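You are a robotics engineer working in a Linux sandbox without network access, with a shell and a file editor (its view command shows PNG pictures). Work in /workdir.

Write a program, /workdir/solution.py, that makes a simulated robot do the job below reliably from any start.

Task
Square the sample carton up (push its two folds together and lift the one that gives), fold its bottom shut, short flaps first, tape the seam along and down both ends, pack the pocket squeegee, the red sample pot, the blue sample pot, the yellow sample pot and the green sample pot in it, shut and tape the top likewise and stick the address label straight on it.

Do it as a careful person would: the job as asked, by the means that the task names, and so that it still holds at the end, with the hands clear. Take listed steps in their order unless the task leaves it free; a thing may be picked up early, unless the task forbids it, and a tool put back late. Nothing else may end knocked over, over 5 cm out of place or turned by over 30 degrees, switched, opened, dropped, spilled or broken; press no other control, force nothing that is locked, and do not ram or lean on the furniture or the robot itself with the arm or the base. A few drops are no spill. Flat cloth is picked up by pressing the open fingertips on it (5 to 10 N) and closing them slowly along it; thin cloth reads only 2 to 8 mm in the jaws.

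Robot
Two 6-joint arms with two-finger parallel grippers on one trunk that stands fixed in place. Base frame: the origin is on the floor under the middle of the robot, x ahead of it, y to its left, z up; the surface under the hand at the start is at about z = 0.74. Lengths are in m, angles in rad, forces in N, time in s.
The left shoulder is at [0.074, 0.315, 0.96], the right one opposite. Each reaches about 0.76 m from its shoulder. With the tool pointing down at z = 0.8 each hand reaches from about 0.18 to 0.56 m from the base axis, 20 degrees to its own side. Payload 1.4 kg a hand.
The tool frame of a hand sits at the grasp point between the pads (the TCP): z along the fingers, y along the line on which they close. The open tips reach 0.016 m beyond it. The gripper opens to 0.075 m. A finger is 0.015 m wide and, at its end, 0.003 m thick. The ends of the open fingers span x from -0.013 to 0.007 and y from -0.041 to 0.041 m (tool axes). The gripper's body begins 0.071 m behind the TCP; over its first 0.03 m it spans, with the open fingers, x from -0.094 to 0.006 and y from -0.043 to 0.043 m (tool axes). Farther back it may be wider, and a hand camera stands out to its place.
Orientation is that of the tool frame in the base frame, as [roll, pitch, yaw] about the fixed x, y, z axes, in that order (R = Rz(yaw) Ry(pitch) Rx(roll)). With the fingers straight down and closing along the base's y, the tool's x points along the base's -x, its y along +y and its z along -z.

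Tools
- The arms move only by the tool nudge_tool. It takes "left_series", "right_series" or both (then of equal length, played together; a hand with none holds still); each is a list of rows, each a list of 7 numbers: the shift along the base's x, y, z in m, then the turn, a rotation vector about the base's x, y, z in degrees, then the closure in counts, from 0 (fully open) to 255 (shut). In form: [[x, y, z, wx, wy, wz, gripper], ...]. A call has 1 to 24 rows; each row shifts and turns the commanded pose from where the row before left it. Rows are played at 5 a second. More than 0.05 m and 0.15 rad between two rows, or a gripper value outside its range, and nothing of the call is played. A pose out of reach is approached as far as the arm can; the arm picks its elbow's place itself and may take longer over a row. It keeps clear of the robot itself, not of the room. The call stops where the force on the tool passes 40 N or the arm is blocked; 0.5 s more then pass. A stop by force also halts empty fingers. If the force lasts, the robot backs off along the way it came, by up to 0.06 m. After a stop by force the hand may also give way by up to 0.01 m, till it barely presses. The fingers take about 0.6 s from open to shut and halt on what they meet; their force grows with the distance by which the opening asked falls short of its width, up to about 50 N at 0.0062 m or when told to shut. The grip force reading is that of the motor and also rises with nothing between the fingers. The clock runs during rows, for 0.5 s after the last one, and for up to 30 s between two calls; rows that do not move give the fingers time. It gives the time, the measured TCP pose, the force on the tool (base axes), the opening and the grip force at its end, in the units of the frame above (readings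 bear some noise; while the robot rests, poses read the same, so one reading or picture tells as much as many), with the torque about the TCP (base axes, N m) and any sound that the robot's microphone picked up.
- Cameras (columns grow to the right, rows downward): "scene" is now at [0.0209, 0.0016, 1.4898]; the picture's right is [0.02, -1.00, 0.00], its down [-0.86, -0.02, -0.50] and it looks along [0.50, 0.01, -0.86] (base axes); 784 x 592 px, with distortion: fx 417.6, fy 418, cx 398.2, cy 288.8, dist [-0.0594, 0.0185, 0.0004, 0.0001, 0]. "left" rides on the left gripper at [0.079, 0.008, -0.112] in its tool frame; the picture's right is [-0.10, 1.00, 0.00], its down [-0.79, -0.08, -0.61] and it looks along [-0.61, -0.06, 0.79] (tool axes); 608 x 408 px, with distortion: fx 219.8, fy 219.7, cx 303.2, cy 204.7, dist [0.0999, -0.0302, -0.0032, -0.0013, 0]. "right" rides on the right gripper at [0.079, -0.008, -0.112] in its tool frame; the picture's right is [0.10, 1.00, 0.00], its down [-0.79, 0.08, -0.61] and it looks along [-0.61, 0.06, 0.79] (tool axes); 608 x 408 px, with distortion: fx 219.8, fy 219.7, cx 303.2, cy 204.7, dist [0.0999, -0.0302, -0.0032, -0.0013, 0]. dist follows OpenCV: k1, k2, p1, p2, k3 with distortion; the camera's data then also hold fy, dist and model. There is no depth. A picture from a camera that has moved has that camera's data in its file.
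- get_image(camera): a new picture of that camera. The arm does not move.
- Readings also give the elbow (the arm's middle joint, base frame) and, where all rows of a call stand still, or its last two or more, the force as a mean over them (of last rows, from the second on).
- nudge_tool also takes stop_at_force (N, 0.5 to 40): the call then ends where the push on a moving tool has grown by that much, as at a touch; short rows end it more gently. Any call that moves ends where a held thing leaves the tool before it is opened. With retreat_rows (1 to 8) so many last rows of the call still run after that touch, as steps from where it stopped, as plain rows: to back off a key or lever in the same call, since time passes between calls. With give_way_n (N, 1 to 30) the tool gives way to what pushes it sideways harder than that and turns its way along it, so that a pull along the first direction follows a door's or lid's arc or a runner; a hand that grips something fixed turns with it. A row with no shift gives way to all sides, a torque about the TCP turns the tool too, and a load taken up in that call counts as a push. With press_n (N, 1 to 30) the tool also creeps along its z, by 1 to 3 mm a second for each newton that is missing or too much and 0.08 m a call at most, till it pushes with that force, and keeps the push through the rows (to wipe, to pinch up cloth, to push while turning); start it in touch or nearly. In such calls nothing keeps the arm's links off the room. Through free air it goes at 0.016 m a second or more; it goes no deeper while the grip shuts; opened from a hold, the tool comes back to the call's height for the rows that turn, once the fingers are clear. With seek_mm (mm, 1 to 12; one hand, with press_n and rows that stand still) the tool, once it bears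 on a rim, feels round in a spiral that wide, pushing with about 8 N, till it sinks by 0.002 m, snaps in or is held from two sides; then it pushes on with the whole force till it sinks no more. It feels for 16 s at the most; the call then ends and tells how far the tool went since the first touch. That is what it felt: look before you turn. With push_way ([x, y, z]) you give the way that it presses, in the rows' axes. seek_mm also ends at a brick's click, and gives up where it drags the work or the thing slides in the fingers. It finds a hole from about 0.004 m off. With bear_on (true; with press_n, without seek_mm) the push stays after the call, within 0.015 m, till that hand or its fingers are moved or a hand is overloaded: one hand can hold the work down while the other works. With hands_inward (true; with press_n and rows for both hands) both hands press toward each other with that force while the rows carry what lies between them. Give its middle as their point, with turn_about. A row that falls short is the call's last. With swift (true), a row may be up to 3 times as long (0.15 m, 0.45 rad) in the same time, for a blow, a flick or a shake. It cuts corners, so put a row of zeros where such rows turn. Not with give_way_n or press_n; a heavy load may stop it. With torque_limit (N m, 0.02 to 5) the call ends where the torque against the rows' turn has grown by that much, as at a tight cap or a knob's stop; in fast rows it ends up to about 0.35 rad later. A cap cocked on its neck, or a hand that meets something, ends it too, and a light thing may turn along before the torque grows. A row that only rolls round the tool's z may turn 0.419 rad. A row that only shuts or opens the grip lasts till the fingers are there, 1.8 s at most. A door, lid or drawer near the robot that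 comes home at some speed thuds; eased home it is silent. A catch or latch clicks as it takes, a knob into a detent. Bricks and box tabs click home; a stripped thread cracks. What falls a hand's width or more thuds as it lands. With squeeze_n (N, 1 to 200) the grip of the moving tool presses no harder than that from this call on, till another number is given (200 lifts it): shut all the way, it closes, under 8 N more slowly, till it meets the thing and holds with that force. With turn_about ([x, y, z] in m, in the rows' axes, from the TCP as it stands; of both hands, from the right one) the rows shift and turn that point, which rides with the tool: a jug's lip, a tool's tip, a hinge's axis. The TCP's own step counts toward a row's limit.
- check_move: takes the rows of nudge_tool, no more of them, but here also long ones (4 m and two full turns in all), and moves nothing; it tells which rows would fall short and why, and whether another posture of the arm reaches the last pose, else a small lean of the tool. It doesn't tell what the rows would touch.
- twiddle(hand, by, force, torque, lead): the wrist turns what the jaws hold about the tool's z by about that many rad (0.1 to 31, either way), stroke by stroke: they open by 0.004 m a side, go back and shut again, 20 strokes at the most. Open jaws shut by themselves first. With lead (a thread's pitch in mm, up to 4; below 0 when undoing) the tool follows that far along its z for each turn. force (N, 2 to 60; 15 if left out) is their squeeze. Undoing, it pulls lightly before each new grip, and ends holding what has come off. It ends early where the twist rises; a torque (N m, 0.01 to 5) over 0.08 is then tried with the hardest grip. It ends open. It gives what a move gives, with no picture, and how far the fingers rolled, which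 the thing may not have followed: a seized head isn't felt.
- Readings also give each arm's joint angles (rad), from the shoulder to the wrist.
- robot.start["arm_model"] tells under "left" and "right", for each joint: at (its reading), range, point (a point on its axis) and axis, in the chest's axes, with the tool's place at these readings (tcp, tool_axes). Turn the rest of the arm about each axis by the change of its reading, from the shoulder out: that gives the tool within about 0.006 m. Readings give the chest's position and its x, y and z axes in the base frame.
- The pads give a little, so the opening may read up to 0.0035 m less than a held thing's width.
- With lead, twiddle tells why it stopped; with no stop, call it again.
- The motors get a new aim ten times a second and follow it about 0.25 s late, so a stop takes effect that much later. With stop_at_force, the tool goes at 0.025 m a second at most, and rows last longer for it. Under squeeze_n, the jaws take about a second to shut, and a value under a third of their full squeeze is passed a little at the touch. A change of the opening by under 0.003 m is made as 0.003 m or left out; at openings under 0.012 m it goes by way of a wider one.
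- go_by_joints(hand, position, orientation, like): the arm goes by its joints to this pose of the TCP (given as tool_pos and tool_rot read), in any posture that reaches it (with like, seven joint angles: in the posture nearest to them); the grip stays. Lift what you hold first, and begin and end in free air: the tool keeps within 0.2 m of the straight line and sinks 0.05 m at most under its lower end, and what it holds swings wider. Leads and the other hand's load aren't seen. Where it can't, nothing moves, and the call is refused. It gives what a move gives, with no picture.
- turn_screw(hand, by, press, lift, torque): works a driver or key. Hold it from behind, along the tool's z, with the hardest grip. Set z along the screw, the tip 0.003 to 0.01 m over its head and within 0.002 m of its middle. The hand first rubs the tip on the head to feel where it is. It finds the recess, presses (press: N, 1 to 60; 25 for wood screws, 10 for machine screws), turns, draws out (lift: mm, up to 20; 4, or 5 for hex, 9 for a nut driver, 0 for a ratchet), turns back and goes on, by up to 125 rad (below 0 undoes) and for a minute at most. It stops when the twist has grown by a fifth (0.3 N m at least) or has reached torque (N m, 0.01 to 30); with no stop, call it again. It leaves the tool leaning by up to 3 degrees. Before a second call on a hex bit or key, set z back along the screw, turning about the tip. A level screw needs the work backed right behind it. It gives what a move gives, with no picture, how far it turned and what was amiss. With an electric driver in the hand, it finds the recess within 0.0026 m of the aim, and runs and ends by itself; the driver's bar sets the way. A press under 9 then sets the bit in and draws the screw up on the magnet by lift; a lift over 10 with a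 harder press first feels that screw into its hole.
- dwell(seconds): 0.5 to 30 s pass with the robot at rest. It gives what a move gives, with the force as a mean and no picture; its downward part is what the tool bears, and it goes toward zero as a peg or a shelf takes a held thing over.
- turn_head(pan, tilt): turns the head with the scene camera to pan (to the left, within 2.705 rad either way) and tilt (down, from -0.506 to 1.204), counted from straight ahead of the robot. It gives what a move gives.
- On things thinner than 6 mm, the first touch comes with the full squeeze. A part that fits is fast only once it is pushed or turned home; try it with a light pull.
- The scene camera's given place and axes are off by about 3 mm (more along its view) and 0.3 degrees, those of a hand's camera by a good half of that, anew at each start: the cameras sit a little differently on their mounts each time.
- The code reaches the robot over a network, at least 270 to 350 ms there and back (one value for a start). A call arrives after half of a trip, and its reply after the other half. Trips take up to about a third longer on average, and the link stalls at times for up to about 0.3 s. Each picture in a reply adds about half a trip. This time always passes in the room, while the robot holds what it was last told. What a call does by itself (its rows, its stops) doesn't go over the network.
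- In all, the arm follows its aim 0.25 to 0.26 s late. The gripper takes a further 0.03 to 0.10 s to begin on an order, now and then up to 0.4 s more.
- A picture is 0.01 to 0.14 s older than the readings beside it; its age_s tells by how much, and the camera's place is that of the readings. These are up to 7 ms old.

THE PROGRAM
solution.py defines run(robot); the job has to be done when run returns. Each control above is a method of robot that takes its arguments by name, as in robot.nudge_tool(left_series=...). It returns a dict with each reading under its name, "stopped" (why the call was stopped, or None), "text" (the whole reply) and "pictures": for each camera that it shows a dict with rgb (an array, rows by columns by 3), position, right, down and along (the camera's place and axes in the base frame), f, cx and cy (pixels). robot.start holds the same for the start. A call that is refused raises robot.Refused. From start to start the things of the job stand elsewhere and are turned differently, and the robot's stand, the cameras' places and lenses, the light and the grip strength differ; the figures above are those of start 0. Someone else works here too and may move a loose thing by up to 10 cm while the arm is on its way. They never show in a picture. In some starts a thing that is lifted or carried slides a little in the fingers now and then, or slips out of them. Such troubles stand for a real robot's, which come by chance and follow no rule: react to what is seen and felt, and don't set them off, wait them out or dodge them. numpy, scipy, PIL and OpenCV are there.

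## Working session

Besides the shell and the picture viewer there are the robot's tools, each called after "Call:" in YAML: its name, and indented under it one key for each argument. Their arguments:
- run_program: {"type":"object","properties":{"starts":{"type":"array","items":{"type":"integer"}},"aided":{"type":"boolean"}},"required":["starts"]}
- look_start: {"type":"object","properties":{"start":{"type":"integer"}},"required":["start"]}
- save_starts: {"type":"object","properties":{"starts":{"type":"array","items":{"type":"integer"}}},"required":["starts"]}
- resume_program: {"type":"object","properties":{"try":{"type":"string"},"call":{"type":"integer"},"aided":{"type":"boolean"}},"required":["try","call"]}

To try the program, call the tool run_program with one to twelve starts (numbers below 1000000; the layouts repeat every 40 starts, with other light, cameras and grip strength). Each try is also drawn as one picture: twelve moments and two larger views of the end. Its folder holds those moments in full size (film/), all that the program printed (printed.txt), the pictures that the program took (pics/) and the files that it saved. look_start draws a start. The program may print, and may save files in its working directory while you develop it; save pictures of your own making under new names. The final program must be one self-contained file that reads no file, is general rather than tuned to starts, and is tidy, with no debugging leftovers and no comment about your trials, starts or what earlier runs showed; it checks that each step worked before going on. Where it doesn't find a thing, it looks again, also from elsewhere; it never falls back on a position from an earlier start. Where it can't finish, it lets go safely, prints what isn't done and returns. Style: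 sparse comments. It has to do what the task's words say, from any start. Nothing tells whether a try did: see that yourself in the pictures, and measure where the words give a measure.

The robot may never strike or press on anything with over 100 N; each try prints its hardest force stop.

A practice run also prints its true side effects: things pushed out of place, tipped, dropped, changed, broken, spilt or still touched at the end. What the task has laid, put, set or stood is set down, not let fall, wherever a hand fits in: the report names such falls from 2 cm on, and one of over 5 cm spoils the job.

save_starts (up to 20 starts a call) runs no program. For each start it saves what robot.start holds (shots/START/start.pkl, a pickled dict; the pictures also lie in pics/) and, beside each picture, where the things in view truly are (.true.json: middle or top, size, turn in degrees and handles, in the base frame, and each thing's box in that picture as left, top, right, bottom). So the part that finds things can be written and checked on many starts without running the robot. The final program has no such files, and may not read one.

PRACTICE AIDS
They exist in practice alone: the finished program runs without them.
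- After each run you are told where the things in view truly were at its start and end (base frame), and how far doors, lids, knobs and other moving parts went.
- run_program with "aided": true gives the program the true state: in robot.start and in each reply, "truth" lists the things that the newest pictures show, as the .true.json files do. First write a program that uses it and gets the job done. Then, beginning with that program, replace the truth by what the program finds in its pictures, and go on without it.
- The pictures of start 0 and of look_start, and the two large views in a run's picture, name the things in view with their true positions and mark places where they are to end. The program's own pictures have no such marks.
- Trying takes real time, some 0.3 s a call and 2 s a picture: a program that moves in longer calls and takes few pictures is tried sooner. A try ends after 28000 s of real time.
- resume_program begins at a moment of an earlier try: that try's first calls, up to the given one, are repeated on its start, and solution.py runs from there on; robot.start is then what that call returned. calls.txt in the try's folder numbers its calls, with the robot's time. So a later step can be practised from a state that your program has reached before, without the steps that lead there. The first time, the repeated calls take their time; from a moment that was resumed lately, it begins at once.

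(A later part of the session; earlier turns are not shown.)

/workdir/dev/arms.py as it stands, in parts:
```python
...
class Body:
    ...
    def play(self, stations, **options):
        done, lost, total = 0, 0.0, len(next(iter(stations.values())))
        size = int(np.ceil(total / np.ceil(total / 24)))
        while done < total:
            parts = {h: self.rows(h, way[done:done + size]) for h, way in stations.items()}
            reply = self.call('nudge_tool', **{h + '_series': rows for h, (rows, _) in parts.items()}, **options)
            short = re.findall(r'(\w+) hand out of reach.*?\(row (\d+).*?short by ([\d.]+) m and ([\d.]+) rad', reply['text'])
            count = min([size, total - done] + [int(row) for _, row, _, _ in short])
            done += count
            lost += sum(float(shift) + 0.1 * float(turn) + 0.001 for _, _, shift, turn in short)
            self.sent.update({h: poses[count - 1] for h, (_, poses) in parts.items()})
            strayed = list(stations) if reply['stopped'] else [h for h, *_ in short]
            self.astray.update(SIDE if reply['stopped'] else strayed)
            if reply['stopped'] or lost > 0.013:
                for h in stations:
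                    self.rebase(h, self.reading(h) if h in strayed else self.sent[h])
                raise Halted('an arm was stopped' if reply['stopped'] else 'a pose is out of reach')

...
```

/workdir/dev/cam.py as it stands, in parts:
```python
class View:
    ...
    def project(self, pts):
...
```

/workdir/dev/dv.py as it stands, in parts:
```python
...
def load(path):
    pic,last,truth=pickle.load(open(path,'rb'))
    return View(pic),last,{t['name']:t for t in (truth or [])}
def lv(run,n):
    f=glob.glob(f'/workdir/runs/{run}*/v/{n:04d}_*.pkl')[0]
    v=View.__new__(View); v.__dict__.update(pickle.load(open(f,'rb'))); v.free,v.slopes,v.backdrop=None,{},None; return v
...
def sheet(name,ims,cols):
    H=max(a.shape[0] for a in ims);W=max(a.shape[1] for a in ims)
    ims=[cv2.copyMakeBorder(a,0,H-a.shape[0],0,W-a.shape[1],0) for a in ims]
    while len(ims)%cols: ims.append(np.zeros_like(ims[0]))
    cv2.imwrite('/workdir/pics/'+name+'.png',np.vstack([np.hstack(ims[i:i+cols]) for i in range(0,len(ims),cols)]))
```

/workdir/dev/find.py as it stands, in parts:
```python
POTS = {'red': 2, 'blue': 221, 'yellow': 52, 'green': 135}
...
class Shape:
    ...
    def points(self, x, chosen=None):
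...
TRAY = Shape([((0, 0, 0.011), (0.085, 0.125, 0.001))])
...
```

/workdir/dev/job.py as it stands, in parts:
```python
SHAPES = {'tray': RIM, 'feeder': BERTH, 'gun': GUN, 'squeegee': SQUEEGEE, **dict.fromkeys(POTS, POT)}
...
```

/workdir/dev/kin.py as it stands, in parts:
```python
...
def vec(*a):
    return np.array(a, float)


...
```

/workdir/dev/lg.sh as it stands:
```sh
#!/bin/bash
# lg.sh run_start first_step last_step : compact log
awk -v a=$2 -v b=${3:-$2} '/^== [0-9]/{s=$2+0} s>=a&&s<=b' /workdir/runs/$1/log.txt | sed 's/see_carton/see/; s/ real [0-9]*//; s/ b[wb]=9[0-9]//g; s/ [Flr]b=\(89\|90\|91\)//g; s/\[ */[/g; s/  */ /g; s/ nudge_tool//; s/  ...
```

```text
truly, at the end (base frame, m): pocket squeegee middle [0.681, 0.254, 0.755], turned 97.0 degrees; sample carton inside top [0.343, 0.021, 0.818], turned -82.0 degrees; red sample pot middle [0.606, 0.206, 0.765], turned 82.0 degrees; blue sample pot middle [0.599, 0.291, 0.765], turned 91.0 degrees; yellow sample pot middle [0.521, 0.199, 0.765], turned 100.0 degrees; green sample pot middle [0.515, 0.285, 0.765], turned 109.0 degrees; address label middle [0.579, -0.381, 0.815], turned -92.0 degrees; red tape gun middle [0.485, -0.557, 0.769], turned 6.0 degrees; label feeder middle [0.605, -0.382, 0.777], turned -92.0 degrees; sample carton left wall middle [0.372, 0.137, 0.819], turned to 92.7 degrees (shut 90.0, open 0.0); sample carton left bottom flap middle [0.288, 0.125, 0.819], turned to 0.0 degrees (shut 90.0, open 0.0); sample carton left top flap middle [0.457, 0.147, 0.819], turned to 0.9 degrees (shut 90.0, open 0.0)
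truly, parts that move: sample carton right bottom flap turns from 90 (shut) to 0 (open) degrees: -0 at the start, -0 to -0 on the way, -0 at the end; sample carton right wall turns from 90 (shut) to 0 (open) degrees: 2 at the start, 2 to 135 on the way, 92.8 at the end; sample carton back bottom flap turns from 90 (shut) to 0 (open) degrees: 0 at the start, 0 to 0.1 on the way, 0.1 at the end; sample carton back wall turns from 90 (shut) to 0 (open) degrees: 178 at the start, 45 to 178 on the way, 87.2 at the end; sample carton right top flap turns from 90 (shut) to 0 (open) degrees: -0 at the start, -0 to -0 on the way, 0 at the end; sample carton back top flap turns from 90 (shut) to 0 (open) degrees: 0 at the start, 0 to 0.1 on the way, 0.1 at the end; sample carton front bottom flap turns from 90 (shut) to 0 (open) degrees: 0 at the start, 0 to 0.1 on the way, 0 at the end; sample carton left bottom flap turns from 90 (shut) to 0 (open) degrees: 0 at the start, 0 to 0 on the way, 0 at the end

start 59: the program ran to its end; ended at 496 s after 209 calls; force stops 0; side effects: none; picture: runs/071_start59/film.png
truly, at the start (base frame, m): sample carton middle [0.347, -0.058, 0.742], turned -110.0 degrees; pocket squeegee middle [0.364, 0.306, 0.755], turned 166.0 degrees; sample carton inside top [0.305, -0.043, 0.818], turned -110.0 degrees; red sample pot middle [0.382, 0.218, 0.765], turned 151.0 degrees; blue sample pot middle [0.3, 0.243, 0.765], turned 160.0 degrees; yellow sample pot middle [0.358, 0.137, 0.765], turned 169.0 degrees; green sample pot middle [0.276, 0.161, 0.765], turned 178.0 degrees; address label middle [0.484, -0.4, 0.815], turned -90.0 degrees; goods tray middle [0.341, 0.231, 0.746], turned 163.0 degrees; sample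 carton left bottom flap middle [0.277, -0.001, 0.748], turned to 0.0 degrees (shut 90.0, open 0.0); sample carton front bottom flap middle [0.263, -0.028, 0.742], turned to 0.0 degrees (shut 90.0, open 0.0); sample carton left wall middle [0.357, -0.03, 0.748], turned to 2.0 degrees (shut 90.0, open 0.0); sample carton back bottom flap middle [0.212, -0.169, 0.751], turned to 0.0 degrees (shut 90.0, open 0.0); sample carton back wall middle [0.296, -0.199, 0.751], turned to 178.0 degrees (shut 90.0, open 0.0); sample carton left top flap middle [0.437, -0.058, 0.748], turned to 0.0 degrees (shut 90.0, open 0.0); sample carton front top flap middle [0.43, -0.088, 0.742], turned to 0.0 degrees (shut 90.0, open 0.0)
truly, at the end (base frame, m): pocket squeegee middle [0.364, 0.306, 0.755], turned 166.0 degrees; sample carton inside top [0.289, -0.116, 0.819], turned -97.0 degrees; red sample pot middle [0.382, 0.218, 0.765], turned 151.0 degrees; blue sample pot middle [0.3, 0.243, 0.765], turned 160.0 degrees; yellow sample pot middle [0.358, 0.137, 0.765], turned 169.0 degrees; green sample pot middle [0.276, 0.161, 0.765], turned 178.0 degrees; address label middle [0.484, -0.4, 0.815], turned -90.0 degrees; red tape gun middle [0.365, -0.548, 0.769], turned 12.0 degrees; sample carton right wall middle [0.31, -0.3, 0.744], turned to 2.0 degrees (shut 90.0, open 0.0); sample carton right top flap middle [0.394, -0.311, 0.744], turned to -0.0 degrees (shut 90.0, open 0.0); label feeder middle [0.51, -0.4, 0.777], turned -90.0 degrees; sample carton back wall middle [0.314, -0.27, 0.751], turned to 178.0 degrees (shut 90.0, open 0.0); sample carton back bottom flap middle [0.226, -0.259, 0.751], turned to 0.4 degrees (shut 90.0, open 0.0); sample carton back top flap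 middle [0.402, -0.281, 0.751], turned to 0.4 degrees (shut 90.0, open 0.0); goods tray middle [0.341, 0.231, 0.746], turned 163.0 degrees
truly, parts that move: sample carton left bottom flap turns from 90 (shut) to 0 (open) degrees: 0 at the start, 0 to 0.4 on the way, 0.4 at the end; sample carton front bottom flap turns from 90 (shut) to 0 (open) degrees: 0 at the start, 0 to 0 on the way, -0 at the end; sample carton left wall turns from 90 (shut) to 0 (open) degrees: 2 at the start, 2 to 2 on the way, 2 at the end; sample carton back bottom flap turns from 90 (shut) to 0 (open) degrees: 0 at the start, 0 to 0.4 on the way, 0.4 at the end; sample carton back wall turns from 90 (shut) to 0 (open) degrees: 178 at the start, 178 to 178 on the way, 178 at the end; sample carton left top flap turns from 90 (shut) to 0 (open) degrees: 0 at the start, 0 to 0.4 on the way, 0.4 at the end; sample carton front top flap turns from 90 (shut) to 0 (open) degrees: 0 at the start, 0 to 0 on the way, -0 at the end; sample carton back top flap turns from 90 (shut) to 0 (open) degrees: 0 at the start, 0 to 0.4 on the way, 0.4 at the end

start 60: the program ran to its end; ended at 2052 s after 892 calls; force stops 0; side effects: none; picture: runs/071_start60/film.png
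truly, at the start (base frame, m): pocket squeegee middle [0.469, 0.414, 0.755], turned -120.0 degrees; sample carton inside top [0.474, 0.106, 0.818], turned -116.0 degrees; red sample pot middle [0.559, 0.408, 0.765], turned -135.0 degrees; blue sample pot middle [0.513, 0.336, 0.765], turned -126.0 degrees; yellow sample pot middle [0.631, 0.362, 0.765], turned -117.0 degrees; green sample pot middle [0.584, 0.29, 0.765], turned -108.0 degrees; address label middle [0.634, -0.3, 0.815], turned -90.0 degrees; sample carton back bottom flap middle [0.368, -0.009, 0.751], turned to 0.0 degrees (shut 90.0, open 0.0); sample carton right bottom flap middle [0.358, -0.037, 0.744], turned to -0.0 degrees (shut 90.0, open 0.0); sample carton back wall middle [0.448, -0.048, 0.751], turned to 178.0 degrees (shut 90.0, open 0.0); sample carton front bottom flap middle [0.434, 0.126, 0.742], turned to 0.0 degrees (shut 90.0, open 0.0); sample carton left bottom flap middle [0.451, 0.151, 0.748], turned to 0.0 degrees (shut 90.0, open 0.0); sample carton back top flap middle [0.528, -0.087, 0.751], turned to 0.0 degrees (shut 90.0, open 0.0); sample carton left wall middle [0.527, 0.114, 0.748], turned to 2.0 degrees (shut 90.0, open 0.0); sample carton front top flap middle [0.594, 0.047, 0.742], turned to 0.0 degrees (shut 90.0, open 0.0); sample carton left top flap middle [0.604, 0.076, 0.748], turned to 0.0 degrees (shut 90.0, open 0.0)
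truly, at the end (base frame, m): sample carton middle [0.484, -0.06, 0.792], turned -93.0 degrees; yellow sample pot middle [0.451, -0.137, 0.768], turned 151.0 degrees; green sample pot middle [0.382, -0.132, 0.768], turned 161.0 degrees; address label middle [0.379, -0.055, 0.845], turned -2.0 degrees; red tape gun middle [0.498, -0.447, 0.769], turned 29.0 degrees; goods tray middle [0.536, 0.372, 0.746], turned -123.0 degrees; sample carton right wall middle [0.402, -0.166, 0.792], turned to 87.5 degrees (shut 90.0, open 0.0); sample carton right top flap middle [0.402, -0.128, 0.839], turned to 89.9 degrees (shut 90.0, open 0.0)
truly, parts that move: sample carton back bottom flap turns from 90 (shut) to 0 (open) degrees: 0 at the start, 0 to 90.4 on the way, 90.2 at the end; sample carton right bottom flap turns from 90 (shut) to 0 (open) degrees: -0 at the start, -0.1 to 150.2 on the way, 89.7 at the end; sample carton back wall turns from 90 (shut) to 0 (open) degrees: 178 at the start, 45 to 178 on the way, 92.5 at the end; sample carton front bottom flap turns from 90 (shut) to 0 (open) degrees: 0 at the start, -0.7 to 90.4 on the way, 90 at the end; sample carton left bottom flap turns from 90 (shut) to 0 (open) degrees: 0 at the start, 0 to 150.1 on the way, 89.7 at the end; sample carton back top flap turns from 90 (shut) to 0 (open) degrees: 0 at the start, -0.2 to 90.4 on the way, 90.2 at the end; sample carton left wall turns from 90 (shut) to 0 (open) degrees: 2 at the start, 2 to 135 on the way, 87.5 at the end; sample carton front top flap turns from 90 (shut) to 0 (open) degrees: 0 at the start, -0.9 to 90.3 on the way, 90.2 at the end

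start 61: the program ran to its end; ended at 1927 s after 844 calls; force stops 0; side effects: none; picture: runs/071_start61/film.png
truly, at the start (base frame, m): sample carton middle [0.425, -0.114, 0.742], turned -61.0 degrees; pocket squeegee middle [0.527, 0.271, 0.755], turned 154.0 degrees; sample carton inside top [0.386, -0.136, 0.818], turned -61.0 degrees; red sample pot middle [0.527, 0.181, 0.765], turned 139.0 degrees; blue sample pot middle [0.452, 0.223, 0.765], turned 148.0 degrees; yellow sample pot middle [0.486, 0.107, 0.765], turned 157.0 degrees; green sample pot middle [0.41, 0.149, 0.765], turned 166.0 degrees; address label middle [0.531, -0.486, 0.815], turned -81.0 degrees; sample carton back bottom flap middle [0.421, -0.288, 0.751], turned to 0.0 degrees (shut 90.0, open 0.0); sample carton right bottom flap middle [0.439, -0.313, 0.744], turned to -0.0 degrees (shut 90.0, open 0.0); label feeder middle [0.557, -0.481, 0.777], turned -81.0 degrees; red tape gun middle [0.459, -0.652, 0.769], turned -11.0 degrees; sample carton back wall middle [0.498, -0.245, 0.751], turned to 178.0 degrees (shut 90.0, open 0.0); sample carton front bottom flap middle [0.347, -0.158, 0.742], turned to 0.0 degrees (shut 90.0, open 0.0); goods tray middle [0.489, 0.202, 0.746], turned 151.0 degrees; sample carton left bottom flap middle [0.336, -0.13, 0.748], turned to 0.0 degrees (shut 90.0, open 0.0)
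truly, at the end (base frame, m): sample carton middle [0.487, -0.098, 0.792], turned -93.0 degrees; address label middle [0.385, -0.092, 0.845], turned -1.0 degrees; red tape gun middle [0.466, -0.663, 0.769], turned 10.0 degrees; label feeder middle [0.556, -0.482, 0.777], turned -80.0 degrees; sample carton right wall middle [0.406, -0.202, 0.792], turned to 89.4 degrees (shut 90.0, open 0.0); sample carton right top flap middle [0.407, -0.163, 0.839], turned to 89.9 degrees (shut 90.0, open 0.0)
truly, parts that move: sample carton back bottom flap turns from 90 (shut) to 0 (open) degrees: 0 at the start, 0 to 90.4 on the way, 90.2 at the end; sample carton right bottom flap turns from 90 (shut) to 0 (open) degrees: -0 at the start, -0.1 to 149.2 on the way, 89.7 at the end; sample carton back wall turns from 90 (shut) to 0 (open) degrees: 178 at the start, 45 to 178 on the way, 90.6 at the end; sample carton front bottom flap turns from 90 (shut) to 0 (open) degrees: 0 at the start, -0.4 to 90.4 on the way, 90 at the end; sample carton left bottom flap turns from 90 (shut) to 0 (open) degrees: 0 at the start, 0 to 149.4 on the way, 89.7 at the end; sample carton left wall turns from 90 (shut) to 0 (open) degrees: 2 at the start, 2 to 135 on the way, 89.4 at the end; sample carton left top flap turns from 90 (shut) to 0 (open) degrees: 0 at the start, -47.4 to 150.1 on the way, 91.1 at the end; sample carton front top flap turns from 90 (shut) to 0 (open) degrees: 0 at the start, 0 to 90.4 on the way, 90.2 at the end

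start 62: the program ran to its end; ended at 1272 s after 502 calls; force stops 0; side effects: none; picture: runs/071_start62/film.png
truly, at the start (base frame, m): sample carton middle [0.517, 0.077, 0.742], turned -82.0 degrees; pocket squeegee middle [0.56, 0.3, 0.755], turned 45.0 degrees; sample carton inside top [0.473, 0.071, 0.818], turned -82.0 degrees; red sample pot middle [0.476, 0.331, 0.765], turned 30.0 degrees; blue sample pot middle [0.54, 0.388, 0.765], turned 39.0 degrees; yellow sample pot middle [0.419, 0.395, 0.765], turned 48.0 degrees; green sample pot middle [0.484, 0.452, 0.765], turned 57.0 degrees; address label middle [0.684, -0.35, 0.815], turned -90.0 degrees; sample carton back bottom flap middle [0.451, -0.084, 0.751], turned to 0.0 degrees (shut 90.0, open 0.0); sample carton front bottom flap middle [0.429, 0.064, 0.742], turned to 0.0 degrees (shut 90.0, open 0.0); sample carton right bottom flap middle [0.459, -0.113, 0.744], turned to -0.0 degrees (shut 90.0, open 0.0); sample carton left bottom flap middle [0.429, 0.095, 0.748], turned to 0.0 degrees (shut 90.0, open 0.0); sample carton back wall middle [0.539, -0.071, 0.751], turned to 178.0 degrees (shut 90.0, open 0.0); sample carton left wall middle [0.513, 0.107, 0.748], turned to 2.0 degrees (shut 90.0, open 0.0); sample carton back top flap middle [0.627, -0.058, 0.751], turned to 0.0 degrees (shut 90.0, open 0.0); sample carton front top flap middle [0.605, 0.09, 0.742], turned to 0.0 degrees (shut 90.0, open 0.0)
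truly, at the end (base frame, m): sample carton middle [0.386, -0.024, 0.866], turned -85.0 degrees; pocket squeegee middle [0.56, 0.3, 0.755], turned 45.0 degrees; sample carton inside top [0.463, -0.018, 0.911], turned -85.0 degrees; red sample pot middle [0.476, 0.331, 0.765], turned 30.0 degrees; blue sample pot middle [0.54, 0.388, 0.765], turned 39.0 degrees; yellow sample pot middle [0.419, 0.395, 0.765], turned 48.0 degrees; green sample pot middle [0.484, 0.452, 0.765], turned 57.0 degrees; address label middle [0.684, -0.35, 0.815], turned -90.0 degrees; goods tray middle [0.508, 0.36, 0.746], turned 42.0 degrees; red tape gun middle [0.563, -0.49, 0.769], turned 32.0 degrees
truly, parts that move: sample carton back bottom flap turns from 90 (shut) to 0 (open) degrees: 0 at the start, -0.4 to 90.4 on the way, 90.1 at the end; sample carton front bottom flap turns from 90 (shut) to 0 (open) degrees: 0 at the start, -0.3 to 90.5 on the way, 90.5 at the end; sample carton right bottom flap turns from 90 (shut) to 0 (open) degrees: -0 at the start, -0.1 to 150.5 on the way, 91.4 at the end; sample carton left bottom flap turns from 90 (shut) to 0 (open) degrees: 0 at the start, 0 to 150.3 on the way, 94.7 at the end; sample carton back wall turns from 90 (shut) to 0 (open) degrees: 178 at the start, 45 to 178 on the way, 92.6 at the end; sample carton left wall turns from 90 (shut) to 0 (open) degrees: 2 at the start, 2 to 135 on the way, 87.4 at the end; sample carton back top flap turns from 90 (shut) to 0 (open) degrees: 0 at the start, 0 to 12.2 on the way, 0.5 at the end; sample carton front top flap turns from 90 (shut) to 0 (open) degrees: 0 at the start, -12.7 to 3.1 on the way, -0.6 at the end

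start 63: the program ran to its end; ended at 2164 s after 917 calls; force stops 0; side effects: none; picture: runs/071_start63/film.png
truly, at the start (base frame, m): pocket squeegee middle [0.588, 0.218, 0.755], turned 53.0 degrees; sample carton inside top [0.311, -0.115, 0.818], turned -79.0 degrees; red sample pot middle [0.5, 0.236, 0.765], turned 38.0 degrees; blue sample pot middle [0.555, 0.302, 0.765], turned 47.0 degrees; yellow sample pot middle [0.435, 0.29, 0.765], turned 56.0 degrees; green sample pot middle [0.489, 0.356, 0.765], turned 65.0 degrees; address label middle [0.534, -0.45, 0.815], turned -90.0 degrees; sample carton left bottom flap middle [0.265, -0.093, 0.748], turned to 0.0 degrees (shut 90.0, open 0.0); sample carton left wall middle [0.349, -0.077, 0.748], turned to 2.0 degrees (shut 90.0, open 0.0); sample carton front bottom flap middle [0.267, -0.124, 0.742], turned to 0.0 degrees (shut 90.0, open 0.0); sample carton left top flap middle [0.432, -0.06, 0.748], turned to 0.0 degrees (shut 90.0, open 0.0); sample carton front top flap middle [0.442, -0.089, 0.742], turned to 0.0 degrees (shut 90.0, open 0.0); sample carton back bottom flap middle [0.296, -0.271, 0.751], turned to 0.0 degrees (shut 90.0, open 0.0); sample carton back wall middle [0.384, -0.254, 0.751], turned to 178.0 degrees (shut 90.0, open 0.0); sample carton back top flap middle [0.471, -0.236, 0.751], turned to 0.0 degrees (shut 90.0, open 0.0); leaflet middle [0.67, -0.121, 0.873], turned -92.0 degrees
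truly, at the end (base frame, m): sample carton middle [0.491, -0.062, 0.792], turned -89.0 degrees; address label middle [0.386, -0.066, 0.845], turned 2.0 degrees; red tape gun middle [0.431, -0.624, 0.769], turned 18.0 degrees; label feeder middle [0.56, -0.45, 0.777], turned -90.0 degrees; sample carton right wall middle [0.416, -0.17, 0.792], turned to 90.7 degrees (shut 90.0, open 0.0); goods tray middle [0.528, 0.269, 0.746], turned 50.0 degrees; sample carton right top flap middle [0.416, -0.132, 0.839], turned to 89.9 degrees (shut 90.0, open 0.0)
truly, parts that move: sample carton left bottom flap turns from 90 (shut) to 0 (open) degrees: 0 at the start, 0 to 150.4 on the way, 89.8 at the end; sample carton left wall turns from 90 (shut) to 0 (open) degrees: 2 at the start, 2 to 135 on the way, 90.7 at the end; sample carton front bottom flap turns from 90 (shut) to 0 (open) degrees: 0 at the start, -0.2 to 90.4 on the way, 90 at the end; sample carton left top flap turns from 90 (shut) to 0 (open) degrees: 0 at the start, -50.4 to 151.4 on the way, 91.9 at the end; sample carton front top flap turns from 90 (shut) to 0 (open) degrees: 0 at the start, 0 to 90.4 on the way, 90.2 at the end; sample carton back bottom flap turns from 90 (shut) to 0 (open) degrees: 0 at the start, 0 to 90.4 on the way, 90.2 at the end; sample carton back wall turns from 90 (shut) to 0 (open) degrees: 178 at the start, 45 to 178 on the way, 89.3 at the end; sample carton back top flap turns from 90 (shut) to 0 (open) degrees: 0 at the start, -1.6 to 90.4 on the way, 90.2 at the end
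```

```bash
cd /workdir/dev; set -f; echo 40; W=150 ./lg.sh 071_start40 8 12 | head -34; echo 50;  W=150 ./lg.sh 071_start50 8 12 | head -30
```

```text
40
== 8 pack the squeegee call 455 t=1135
 #467 see [383 -8 -76.4 90.0 0 -24 0 -26] 0.81 | T lt=-26 rt=-23
 arranged [383 -8 -76.4] need 9 stand 52 clamp 26
 search squeegee [544 380 160.7] err [2 -1 -1.3]
 grip squeegee [-18. -5. 19.] room -12
 #478 hover squeegee [542 384 160.8] err [-0 2 -2.2] [0.66]
 #479 ['stopped in row 1 (left hand): the force on the tool passed its limit at 58 N (the readings are from after the stop); the commanded pose is now
 ** #479 TROUBLE an arm was stopped play<jaws<pick<pack<attempt
 #485 see [382 -8 -76.7 90.0 0 -24 0 -26] 0.79 | T lt=-26 rt=-23
 arranged [382 -8 -76.7] need 10 stand 53 clamp 25
 search squeegee [514 395 159.8] err [-0 -1 -2.2]
 grip squeegee [-39. -1. 25.] room 6
 #496 hover squeegee [515 397 161.1] err [1 1 -0.9] [1.16]
 #498 ['stopped in row 4 (left hand): the held thing left the tool; the commanded pose is now the measured one']
 ** #498 TROUBLE an arm was stopped play<move<rise<pick<pack<attempt
 #504 see [382 -8 -76.6 90.0 0 -24 0 -26] 0.79 | T lt=-26 rt=-23
 arranged [382 -8 -76.6] need 10 stand 53 clamp 25
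 search squeegee [513 397 167.0] err [0 -2 -1.0]
 grip squeegee [-33. -0. 38.] room 6
 #512 hover squeegee [516 399 167.0] err [3 -0 -1.0] [1.21]
 search squeegee [467 401 150.3] err [2 -2 -0.7]
 grip squeegee [-29. 10. 6.] room 6
 #524 hover squeegee [464 407 149.3] err [-1 4 -1.7] [0.97]
 search squeegee [333 372 -163.4] err [1 -2 0.6]
 grip squeegee [17. 0. 7.] room 18
 #541 hover squeegee [331 376 -164.8] err [-1 2 -0.8] [0.98]
 #546 still_there 0.88
 #558 see [382 -8 -76.7 90.0 0 -24 0 -26] 0.79 | T lt=-26 rt=-23
 put_in True {'s': '[-16 -6 758.0 0.0 190]'}
== 9 pack the red pot call 559 t=1350
 arranged [382 -8 -76.7] need 10 stand 53 clamp 25
 ** #571 TROUBLE not found: red search<pack<attempt
 #574 see [382 -8 -76.7 90.0 0 -24 0 -26] 0.80 | T lt=-26 rt=-23
 arranged [382 -8 -76.7] need 10 stand 53 clamp 25
50
== 8 pack the squeegee call 401 t=991
 #412 see [382 -25 -76.9 87.5 0 -25 0 -26] 0.81 | T lt=-26 rt=-23
 arranged [382 -25 -76.9] need 14 stand 26 clamp 25
 search squeegee [633 425 162.0] err [-4 1 1.0]
 grip squeegee [-18. 12. 32.] room 6
 #423 hover squeegee [643 426 158.8] err [6 2 -2.2] [0.69]
 search squeegee [563 432 216.0] err [323 -74 1.0]
 grip squeegee [36. 12. 24.] room 6
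 #432 ['heard: thud']
 #438 hover squeegee [560 429 211.1] err [277 43 137.1] [0.44]
 search squeegee [560 430 217.2] err [277 44 143.2]
 grip squeegee [37. 11. 24.] room 6
 #452 hover squeegee [559 432 221.2] err [276 46 147.2] [0.59]
 search squeegee [562 431 217.7] err [279 45 143.7]
 grip squeegee [38. 11. 25.] room 6
 #464 hover squeegee [559 432 221.3] err [276 46 147.3] [0.45]
 search squeegee [643 248 50.9] err [360 -138 -23.1]
 grip squeegee [32. 4. 41.] room -2
 #485 hover squeegee [627 261 61.6] err [344 -125 -12.4] [0.56]
 search squeegee [571 262 164.6] err [288 -124 90.6]
 grip squeegee [-16. -6. 20.] room 1
 #491 ['heard: thud']
 search squeegee [574 261 165.0] err [291 -125 91.0]
 grip squeegee [-14. -11. 21.] room 6
 #503 hover squeegee [573 265 157.8] err [290 -121 83.8] [0.47]
 ** #505 TROUBLE the squeegee could not be packed pack<attempt
 #510 see [382 -25 -76.8 87.5 0 -25 0 -26] 0.82 | T lt=-26 rt=-23
 arranged [382 -25 -76.8] need 14 stand 26 clamp 25
 search squeegee [572 256 168.9] err [289 -130 94.9]
 grip squeegee [-11. -10. 20.] room 6
```

```bash
cd /workdir/dev; set -f; echo 46; W=130 ./lg.sh 071_start46 2 4 | head -22; echo 58;  W=130 ./lg.sh 071_start58 1 2 | head -22; echo 59;  W=130 ./lg.sh 071_start59 1 2 | head -16; echo 62;  W=130 ./lg.sh 071_start62 5 7 | head -30
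```

```text
46
== 2 turn it bottom up call 152 t=374
 arranged [389 -156 -93.0] need 21 stand 30 clamp 67
 #165 see [452 -61 -89.8 89.6 0 0 0 0] 0.67 | T rw=78
== 3 fold the short bottom flaps call 165 t=410
 arranged [452 -61 -89.8] need 24 stand 39 clamp 79
 #174 look [457 -62 866] 12.8 bb=-8 bw=86 lb=75 lw=94 rb=143
 #179 see [454 -73 -77.3 89.6 0 91 0 108] 0.66 | T rb=87
== 4 fold the long bottom flaps call 179 t=470
 #191 see [437 -41 -44.7 89.6 0 88 0 88] 0.69 | T 
 arranged [437 -41 -44.7] need 13 stand 31 clamp 21
 !! #196 descend<begin<fold_far right margin 0.05 at 2/3 j4
 !! #197 descend<begin<fold_far right margin 0.05 at 0/1 j4
 !! #198 descend<begin<fold_far right margin 0.05 at 0/1 j4
 #217 look [431 -58 867] 43.2 bb=6 Ft=10 lb=44 lw=88 rb=87
 !! #222 fold_far<fold_long<attempt right margin 0.01 at 0/1 j4
 !! #223 rise<finish<fold_long right margin 0.04 at 0/3 j4
 #225 see [428 -54 -44.1 89.6 3 88 0 88] 0.74 | T 
 arranged [428 -54 -44.1] need 12 stand 26 clamp 18
 #250 look [422 -70 867] 43.2 bb=6 Ft=13 lb=44 lw=88 rb=87
 !! #255 fold_far<fold_long<attempt right margin 0.04 at 0/1 j4
 #258 see [419 -66 -44.1 89.6 2 88 1 88] 0.75 | T 
 arranged [419 -66 -44.1] need 11 stand 22 clamp 19
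58
== 1 square the carton call 44 t=105
 #64 see [394 -122 -95.8 2.0 0 0 0 0] 1.06 | T bw=178
 arranged [394 -122 -95.8] need 12 stand 31 clamp 62
 #82 see [392 -120 -96.3 7.3 0 0 0 0] 0.86 | T bw=172
 #105 see [393 -75 -96.9 65.6 0 0 0 0] 0.87 | T [394 -76 812] -97.2 bw=115 rw=65
 #128 look [406 -5 796] -97.3 bw=45 lw=135 rw=135
 #133 see [390 -75 -97.0 92.6 0 0 0 0] 0.89 | T rw=93
 #142 look lw=88
 #147 see [389 -77 -97.0 90.7 0 0 0 0] 0.89 | T rw=91
== 2 turn it bottom up call 147 t=358
 arranged [389 -77 -97.0] need 10 stand 29 clamp 53
 #160 see [348 37 -69.4 90.7 0 0 0 0] 0.46 NOT FOUND | T lw=93
 #162 see [358 32 -80.1 90.7 0 0 0 0] 0.41 NOT FOUND | T lw=93
 #164 see [332 26 -81.7 90.7 0 0 0 0] 0.39 NOT FOUND | T lw=93
 ** #164 TROUBLE the carton is not as it should be see<finish<put<roll_over<roll_to<attempt
 #166 see [348 38 -69.3 90.7 0 0 0 0] 0.46 NOT FOUND | T lw=93
 #168 see [357 32 -80.6 90.7 0 0 0 0] 0.41 NOT FOUND | T lw=93
 #170 see [354 30 -82.1 90.7 0 0 0 0] 0.42 NOT FOUND | T lw=93
 ** #170 TROUBLE the carton is not as it should be see<attempt
 #172 see [339 25 -78.0 90.7 0 0 0 0] 0.42 NOT FOUND | T lw=93
 #174 see [358 32 -80.4 90.7 0 0 0 0] 0.41 NOT FOUND | T lw=93
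 #176 see [331 26 -81.6 90.7 0 0 0 0] 0.40 NOT FOUND | T lw=93
59
== 1 square the carton call 71 t=174
 #92 see [325 -199 -98.7 2.0 0 0 0 0] 0.82 | T [327 -200 746] -98.5 bw=178
 #108 see [325 -202 -97.1 2.0 0 0 0 0] 0.80 | T [327 -202 746] -96.9 bw=178
 arranged [325 -202 -97.1] need 1 stand 8 clamp 42
 #114 ["right: row 9 (row 9: the arm would meet the robot's body; short by 0.005 m and 0.0 rad)"]
 #115 ["right: row 1 (row 1: the arm would meet the robot's body; short by 0.005 m and 0.0 rad)"]
 #116 ["right: row 1 (row 1: the arm would meet the robot's body; short by 0.004 m and 0.0 rad)"]
 ** #116 TROUBLE a pose is out of reach play<move<through<open_tube<square_up<attempt
 #121 see [323 -192 -98.1 2.2 0 0 0 0] 0.89 | T [326 -193 746] -97.7 bw=178
 #125 still_there 0.86
 #138 see [326 -203 -96.9 2.0 0 0 0 0] 0.81 | T [328 -204 746] -96.5 bw=178
 arranged [326 -203 -96.9] need 1 stand 9 clamp 41
 #144 ["right: row 9 (row 9: the arm would meet the robot's body; short by 0.003 m and 0.0 rad)"]
 #145 ["right: row 1 (row 1: the arm would meet the robot's body; short by 0.004 m and 0.0 rad)"]
 #146 ["right: row 1 (row 1: the arm would meet the robot's body; short by 0.006 m and 0.0 rad)"]
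 ** #146 TROUBLE a pose is out of reach play<move<through<open_tube<square_up<attempt
62
== 5 tape the bottom call 292 t=762
 arranged [429 -133 -49.6] need 20 stand 10 clamp 15
 #300 hover gun [544 -473 1.4] err [-1 2 0.4] [1.09]
 #319 hover gun [550 -492 33.1] err [-6 -1 0.1] [1.05]
 #322 see [430 -133 -49.6 89.5 56 88 53 88] 0.77 | T bb=53 Fb=53
 #336 see [432 -130 -49.4 89.5 90 88 90 88] 0.83 | T [434 -132 866] 38.1 bt=4 lw=87
 #381 ['heard: snap']
 #398 see [435 -127 -44.5 89.5 90 88 90 88] 0.75 | T
 taped 1.0
 taped 0.7
== 6 stand it upright call 398 t=960
 arranged [435 -127 -44.5] need -13 stand 13 clamp -15
 !! #401 begin<take<roll_over right margin -0.07 at 15/25 j4
 #402 still_there 0.82
 #403 ["left: row 6 (row 6: the arm would meet the robot's body; short by 0.007 m and 0.017 rad)"]
 !! #403 descend<begin<take right margin -0.18 at 2/3 j4
 #404 ["left: row 1 (row 1: the arm would meet the robot's body; short by 0.008 m and 0.017 rad)"]
 !! #404 descend<begin<take right margin -0.18 at 0/1 j4
 !! #405 descend<begin<take right margin -0.18 at 0/1 j4
 !! #406 take<roll_over<roll_to right margin 0.02 at 0/2 j4
 !! #408 roll_over<roll_to<attempt right margin -0.04 at 0/13 j4
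 #413 see [438 -15 -94.7 89.5 0 0 0 0] 0.52 NOT FOUND | T rw=87
 #415 see [438 -16 -95.1 89.5 0 0 0 0] 0.52 NOT FOUND | T rw=87
 #417 see [438 -16 -95.6 89.5 0 0 0 0] 0.56 NOT FOUND | T rw=87
 arranged [438 -16 -95.6] need 16 stand 37 clamp 76
 #430 see [396 -34 -86.1 89.5 0 0 0 0] 0.60 NOT FOUND | T rw=87
 #432 see [396 -35 -85.9 89.5 0 0 0 0] 0.62 | T rw=87
== 7 open its top call 432 t=1045
 #444 see [437 -25 -85.0 89.5 0 0 0 0] 0.61 | T rw=87
 arranged [437 -25 -85.0] need 27 stand 14 clamp 73
```

```bash
cd /workdir/dev; cat ov.py; awk -F'[# ]' '$2>=415 && $2<=428' ../runs/071_start50/trace.txt | cut -c1-130 | sed 's/nudge_tool//; s/play//'; awk -F'[# ]' '$2>=471 && $2<=480' ../runs/071_start40/trace.txt | cut -c1-130 | sed 's/nudge_tool//; s/play//'; ls ../runs/071_start50/v | grep -E '04[12]' | tr '\n' ' '; ls ../runs/071_start40/v | grep -E '04[67]' | tr '\n' ' '; head -3 ../runs/071_start40/log.txt | cut -c1-400 | sed 's/.*squeegee/squeegee/'; head -3 ../runs/071_start50/log.txt | cut -c1-400| sed 's/.*squeegee/squeegee/'
```

```text
from dv import *
# ov.py run n... : crops round the carton with the expected model
from f2 import draw
ims=[]
for n in sys.argv[2:]:
    v=lv(sys.argv[1],int(n)); r,x=v.things['carton']
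    im=draw(v,Carton(r),x,2,130,100) if v.name=='scene' else cv2.resize(v.rgb[::-1,::-1,::-1],(520,349),interpolation=cv2.INTER_AREA)
    cv2.putText(im,n,(3,14),0,0.5,(0,255,255),1); ims.append(im)
sheet('b',ims,min(3,len(ims)))
#415   hover<pick<pack t=1037 
#416   hover<pick<pack t=1041 | l [656 413 854] lag [-2 -2  2] 0d F [0 2 1] w68 
#418   descend<hover<pick t=1044 | l [668 413 804] lag [ 1 -2  6] 0d F [9 1 0] w68 
#419   descend<hover<pick t=1045 | l [666 415 795] lag [ 0 -1 -3] 0d F [-13  -3   1] w68 
#420   descend<hover<pick t=1046 | l [666 415 794] lag [ 0 -1 -4] 0d F [-13  -2   1] w68 
#421   descend<hover<pick t=1047 | l [669 417 779] lag [2 1 2] 0d F [-10  -1   2] w68 
#422   descend<hover<pick t=1048 | l [665 415 773] lag [-1  0 -4] 0d F [2 1 0] w68 
#423   descend<hover<pick t=1049 | l [665 417 774] lag [-1  1 -3] 0d F [-12  -3   1] w68 
#424   pick<pack<attempt t=1054 | l [667 416 779] lag [0 0 2] 0d F [-4 -1  0] w33 
#425   rise<pick<pack t=1055 | l [666 413 850] lag [-1 -3 -7] 1d F [ 6  1 -1] w33 
#426   park<views<search t=1059 
#428 turn_head look look<views<search t=1066 
#471   hover<pick<pack t=1185 | l [570 374 853] lag [-1  1  3] 1d F [-3 -1  0] w68 
#473   descend<hover<pick t=1188 | l [571 376 796] lag [ 2 -1 10] 1d F [6 2 4] w68 
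#474   descend<hover<pick t=1189 | l [571 375 795] lag [ 2 -2  9] 1d F [1 0 6] w68 
#475   descend<hover<pick t=1190 | l [571 376 795] lag [ 3 -1  8] 1d F [-8 -1  7] w68 
#476   descend<hover<pick t=1191 | l [570 375 794] lag [ 3  0 29] 3d F [ 2  4 16] w68 
#477   descend<hover<pick t=1192 | l [583 372 796] lag [15 -3 31] 4d F [-3  1 17] w68 
#478   descend<hover<pick t=1193 | l [583 373 796] lag [15 -2 30] 4d F [-10   0  20] w68 
#479   pick<pack<attempt t=1196 | l [583 377 762] lag [15  2 -4] 4d F [2 1 0] w33 
#480   let_go<attempt t=1199 | l [583 379 761] lag [ 0  2 -1] 1d F [0 0 1] w0 
0042_scene.pkl 0412_scene.pkl 0414_scene.pkl 0417_left.pkl 0427_scene.pkl 0429_scene.pkl 0046_scene.pkl 0467_scene.pkl 0469_scene.pkl 0472_left.pkl == 0 look round call 0 t=0 real 0
squeegee [519 367 150.6] err [1 -0 -1.4]; tray [479 297 149.0] err [2 -3 0.0]
  search feeder [483 -399 -91.2] err [-1 1 -1.2]; gun [341 -538 -0.0] err [-1 2 2.0]
== 0 look round call 0 t=0 real 0
squeegee [634 425 161.7] err [-3 1 0.7]; tray [604 351 157.9] err [-3 -0 -0.1]
  search feeder [633 -349 -90.4] err [-1 1 -0.4]; gun [492 -521 17.3] err [2 1 2.3]
```

```bash
cd /workdir/dev; cat dv.py f2.py | head -60; cat > ot.py <<'E'
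from dv import *
# ot.py run:n ... : crops round the tray's things with the expected models
ims=[]
for a in sys.argv[1:]:
    run,n=a.split(':'); v=lv(run,int(n)); k=3 if v.name=='scene' else 2
    im=cv2.resize(v.rgb[:,:,::-1],None,fx=k,fy=k,interpolation=cv2.INTER_CUBIC)
    for name,(r,x) in v.things.items():
        if name in ('squeegee','tray',*POTS):
            for p in v.project((TRAY if name=='tray' else SHAPES[name]).points(np.array([x])).reshape(-1,3)): cv2.circle(im,tuple(np.clip(k*(p+.5),-9999,9999).astype(int)),1,(255,255,0),-1)
    c=(k*v.project(vec(*v.things['tray'][1][:2],.76))).astype(int)
    im=cv2.getRectSubPix(im,(500,420),(float(c[0]),float(c[1])))
    if v.name!='scene': im=im[::-1,::-1].copy()
    cv2.putText(im,a,(3,14),0,0.5,(0,255,255),1); ims.append(im)
sheet('b',ims,min(3,len(ims)))
E
python3 ot.py 071_start40:469 071_start40:472 071_start40:561 071_start50:414 071_start50:417 071_start50:427
```

```text
import os, pickle, json, sys, glob, time
for _f in ('kin','cam','arms','see','find','room','poses','job','pack'): exec(open(f'/workdir/dev/{_f}.py').read())
np.set_printoptions(precision=4,suppress=True,linewidth=160)
def load(path):
    pic,last,truth=pickle.load(open(path,'rb'))
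    return View(pic),last,{t['name']:t for t in (truth or [])}
def lv(run,n):
    f=glob.glob(f'/workdir/runs/{run}*/v/{n:04d}_*.pkl')[0]
    v=View.__new__(View); v.__dict__.update(pickle.load(open(f,'rb'))); v.free,v.slopes,v.backdrop=None,{},None; return v
def start_view(s,cam='scene'):
    d=pickle.load(open(f'/workdir/shots/{s}/start.pkl','rb')); v=View(d['pictures'][cam]); v.name=cam; v.given=v.p,v.R
    v.hands={h:(np.array(d[h+'_tool_pos']),Rotation.from_euler('xyz',d[h+'_tool_rot']).as_matrix(),d[h+'_gripper_width']) for h in SIDE}
    v.truth={t['name']:t for t in json.load(open(f'/workdir/shots/{s}/pics/000_{cam}.true.json'))['things']}
    return v
def ortho(v,o,ex,ey,ur,vr,res=0.0005,grid=0.01,gain=1.0):
    us=np.arange(ur[0],ur[1]-1e-9,res); vs=np.arange(vr[1],vr[0]+1e-9,-res)
    P=o+us[None,:,None]*ex+vs[:,None,None]*ey
    px=v.project(P).astype(np.float32)
    im=cv2.remap(v.rgb,px[...,0],px[...,1],cv2.INTER_CUBIC)[...,::-1]
    im=(255*(im/255.)**(1/gain)).astype(np.uint8).copy()
    if grid:
        for u in np.arange(np.ceil(ur[0]/grid)*grid,ur[1],grid):
            for w in np.arange(np.ceil(vr[0]/grid)*grid,vr[1],grid):
                c=(int(round((u-ur[0])/res)),int(round((vr[1]-w)/res)))
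                big=abs(u/grid/5-round(u/grid/5))<.01 and abs(w/grid/5-round(w/grid/5))<.01
                cv2.circle(im,c,2 if big else 1 if grid/res>25 else 0,(255,255,0),-1)
                if big: cv2.putText(im,f'{u*1000:.0f},{w*1000:.0f}',(c[0]+3,c[1]-3),0,0.33,(255,255,0),1,cv2.LINE_AA)
    return im
def sheet(name,ims,cols):
    H=max(a.shape[0] for a in ims);W=max(a.shape[1] for a in ims)
    ims=[cv2.copyMakeBorder(a,0,H-a.shape[0],0,W-a.shape[1],0) for a in ims]
    while len(ims)%cols: ims.append(np.zeros_like(ims[0]))
    cv2.imwrite('/workdir/pics/'+name+'.png',np.vstack([np.hstack(ims[i:i+cols]) for i in range(0,len(ims),cols)]))
from dv import *
def draw(v,shape,x,s=3,w=110,h=90):
    P=shape.points(np.array([x]))[0]; seen=in_sight(v,P,shape.blocks(x)); px=v.project(P[seen]); c=px.mean(0).astype(int)
    o=np.maximum(c-(w,h),0); im=cv2.resize((255*(v.rgb[o[1]:o[1]+2*h,o[0]:o[0]+2*w,::-1]/255.)**.7).astype(np.uint8),None,fx=s,fy=s,interpolation=cv2.INTER_CUBIC)
    for p in (px-o+.5)*s-.5: cv2.circle(im,(int(round(p[0])),int(round(p[1]))),1,(255,255,0),-1)
    return im
if __name__=='__main__':
  ims=[]
  for run,n,roll,g,sp in (('015',83,0,(.338,-.05,-91,100,0,0,0),(.05,.05,10,20,0,0,0)),('019',110,0,(.33,-.14,-90,90,0,0,0),(.03,.03,10,8,0,0,0)),('027',123,90,(.39,-.08,-90,90,0,0,0),(.03,.03,10,8,0,0,0)),
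     ('039',174,90,(.43,-.07,-50,90,90,45,45),(.03,.03,12,0,0,20,20)),('040',260,90,(.43,-.07,-50,90,90,90,90),(.03,.03,14,0,0,0,0)),('041',273,180,(.41,-.08,-90,90,0,0,0),(.03,.03,12,0,0,0,0)),('041',284,270,(.41,-.08,-90,90,0,0,0),(.03,.03,14,0,0,0,0)),('030',134,90,(.41,-.08,-90,90,80,0,0),(.03,.03,14,0,30,0,0))):
    fs=sorted(glob.glob(f'/workdir/runs/{run}*/v/*scene.pkl')); n=min((int(f[-14:-10]) for f in fs),key=lambda k:abs(k-n))
    v=lv(run,n); v.p,v.R=v.given; t0=time.time(); x,sh=fit(v,Carton(roll),g,sp)
    T=v.truth; print(run,n,x.round(3),round(sh,2),f'{time.time()-t0:.1f}s',{k[14:]:(T[k]['centre'],T[k].get('yaw'),T[k].get('now')) for k in T if k=='sample carton' or k.endswith('wall')})
    ims.append(draw(v,Carton(roll),x,2))
  sheet('b',ims,4)
```

View /workdir/pics/b.png

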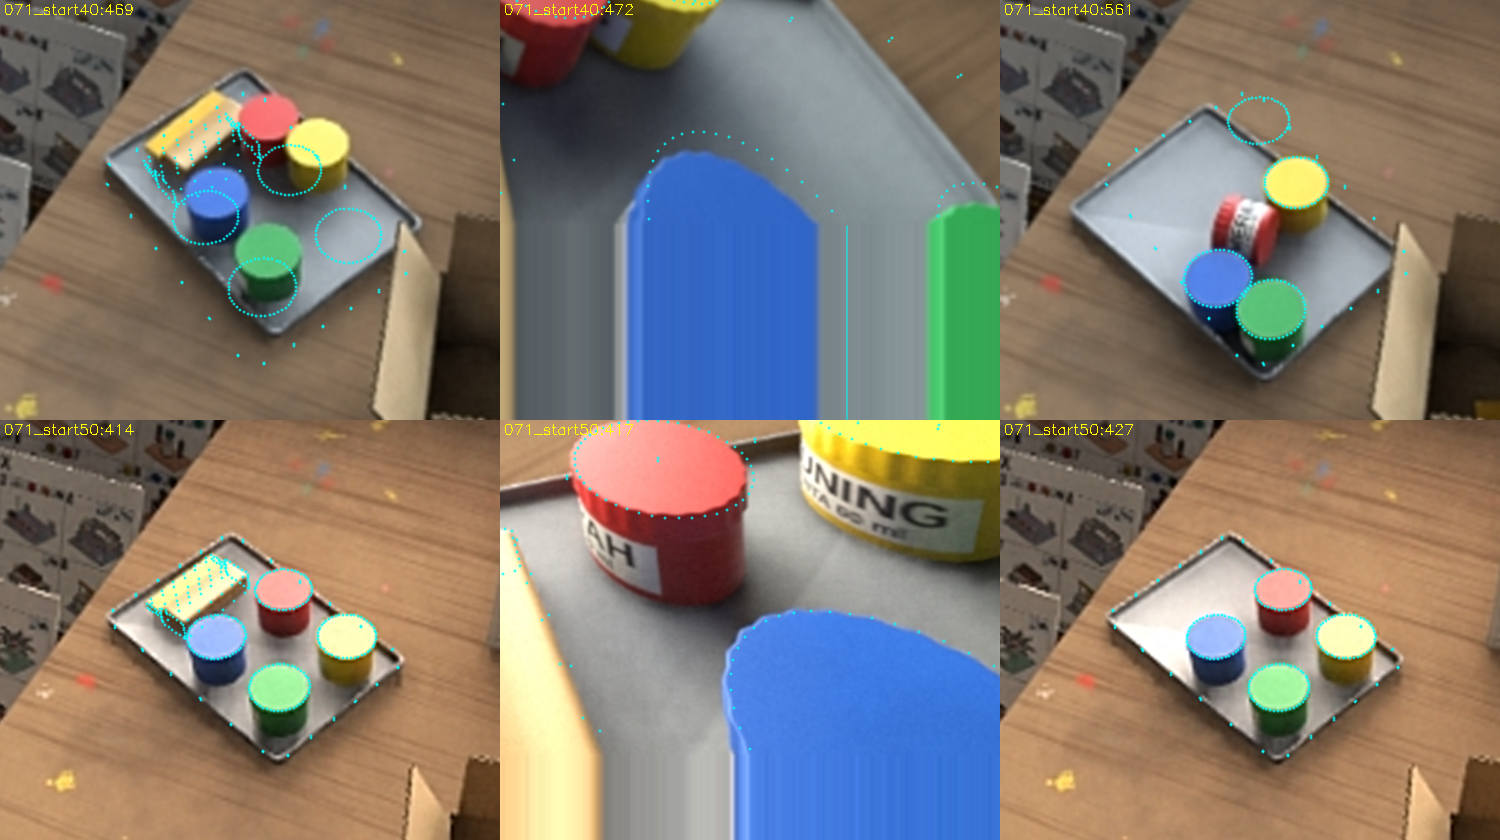

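```bash
cd /workdir/dev; cat > mv.py <<'E'
import pickle,glob,sys,numpy as np
# mv.py run... : when things other than the carton moved
for run in sys.argv[1:]:
    last={}
    for f in sorted(glob.glob(f'/workdir/runs/{run}/v/*.pkl')):
        T=pickle.load(open(f,'rb'))['truth']; n=int(f.split('/')[-1][:4]); out=[]
        for k,t in T.items():
            if k in ('goods tray','label feeder','leaflet') or 'pot' in k and t['centre'][1]>.1:
                c=np.array(t['centre'])
                if k in last and np.abs(c-last[k][1]).max()>.003: out.append(f"{k.split()[0]} {((c-last[k][1])*1000).round().astype(int)} since {last[k][0]}")
                last[k]=n,c
        if out: print(run,n,'; '.join(out))
E
python3 mv.py 071_start40 071_start47 071_start49 071_start55 071_start60 071_start61 071_start62 071_start63 | cut -c1-220; cd ../runs; grep -h "play pick<pack" 07[01]*/trace.txt | awk '{print $NF}' | sort | uniq -c | tr '\n' ' '
```

```text
071_start40 109 yellow [2 8 0] since 88
071_start40 133 yellow [ 5 12  0] since 112; green [2 9 0] since 112
071_start40 162 yellow [ 7 -9  0] since 141
071_start40 185 red [45 43  0] since 165; blue [26  5  0] since 165; yellow [66 52  0] since 165; green [30  3  0] since 165
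071_start40 190 goods [29  8  0] since 165
071_start40 485 red [18  7  5] since 472
071_start40 504 red [-5  4  1] since 490; blue [-5  1  0] since 490; yellow [-3  4  0] since 490; green [-3  0  0] since 490; goods [-5  2  0] since 490
071_start40 517 red [-124  -42   -1] since 509; blue [-72 -41   0] since 509; yellow [-45  -4   0] since 509; green [-47 -26   0] since 509; goods [-45  -1   0] since 509
     10 w0       1 w3       2 w33       1 w44       1 w49      13 w52      32 w53      19 w54       7 w55       2 w57       1 w58 
```

```bash
cd /workdir/dev; set -f; W=150 ./lg.sh 071_start40 0 3 | tail -n +4 | head -34; python3 ov.py 071_start40 112 162 165;  awk -F'[# ]' '$2>=505 && $2<=516' ../runs/071_start40/trace.txt | cut -c1-130 | sed 's/nudge_tool//; s/play//'
```

```text
 #46 see [351 -109 -111.2 2.0 0 0 0 0] 0.91 | T [351 -109 746] -110.7 bw=178
 edge 0.214 poster [array([0.647, -0.114, 0.87 ])]
== 1 square the carton call 46 t=116
 #61 see [340 -102 -97.7 2.0 0 0 0 0] 0.89 | T [340 -102 746] -97.3 bw=178
 arranged [340 -102 -97.7] need 1 stand 21 clamp 21
 #67 ["right: row 4 (row 4: the arm would meet the robot's body; short by 0.005 m and 0.0 rad)"]
 #79 ['stopped in row 3 (left hand): the force on the tool passed its limit at 40 N (the readings are from after the stop); the commanded pose is now 
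 ** #79 TROUBLE an arm was stopped play<move<open_tube<square_up<attempt
 #85 see [331 -77 -104.2 6.4 0 0 0 0] 0.89 | T [332 -78 751] -103.9 bw=175
 #109 see [335 -35 -104.9 64.2 0 0 0 0] 0.92 | T rw=64
 #133 look [341 4 767] -109.7 bw=162 lw=18
 #138 see [342 8 -110.1 26.9 0 0 0 0] 0.95 | T 
 #162 see [353 38 -113.3 67.9 0 0 0 0] 0.95 | T lw=68
 !! #176 rock<square_up<attempt left margin -0.30 at 1/2 j4
 #185 look [381 106 796] -112.7 bw=45 lw=135 rw=135
 #190 see [344 32 -112.5 91.9 0 0 0 0] 0.92 | T lw=93
 #199 look [342 28 819] -112.2 lw=90 rw=90
 #204 see [343 30 -112.5 89.7 0 0 0 0] 0.94 | T lw=91
== 2 turn it bottom up call 204 t=538
 #216 see [410 -63 -90.2 89.7 0 0 0 0] 0.85 | T rw=89
 arranged [410 -63 -90.2] need 21 stand 50 clamp 71
 #228 see [409 -63 -90.5 89.7 0 0 0 0] 0.77 | T rw=90
== 3 fold the short bottom flaps call 228 t=600
 arranged [409 -63 -90.5] need 32 stand 50 clamp 71
 #236 look [406 -64 866] 0.4 lb=151 lw=90 rb=152
 #241 see [406 -64 -89.9 89.7 0 101 0 92] 0.79 | T rb=92
#505 turn_head look look<views<search t=1244 
#507   hover<pick<pack t=1249 
#508   hover<pick<pack t=1252 | l [538 394 847] lag [-1 -1  2] 0d F [-4 -2  2] w68 
#510   descend<hover<pick t=1254 | l [542 397 785] lag [1 0 4] 0d F [0 0 1] w68 
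#511   descend<hover<pick t=1255 | l [542 397 780] lag [0 0 0] 0d F [0 0 0] w68 
#512   descend<hover<pick t=1256 | l [542 396 758] lag [0 0 0] 0d F [-5  0  2] w68 
#513   pick<pack<attempt t=1263 | l [544 396 759] lag [2 1 0] 1d F [0 1 1] w57 
#514   rise<pick<pack t=1265 | l [530 394 819] lag [-12  -3 -19] 3d F [ 2  0 -2] w58 
#515   bring_near<pack<attempt t=1269 | l [355 386 842] lag [ 1  2 -1] 0d F [5 1 0] w22 
#516   park<views<search t=1272 
```

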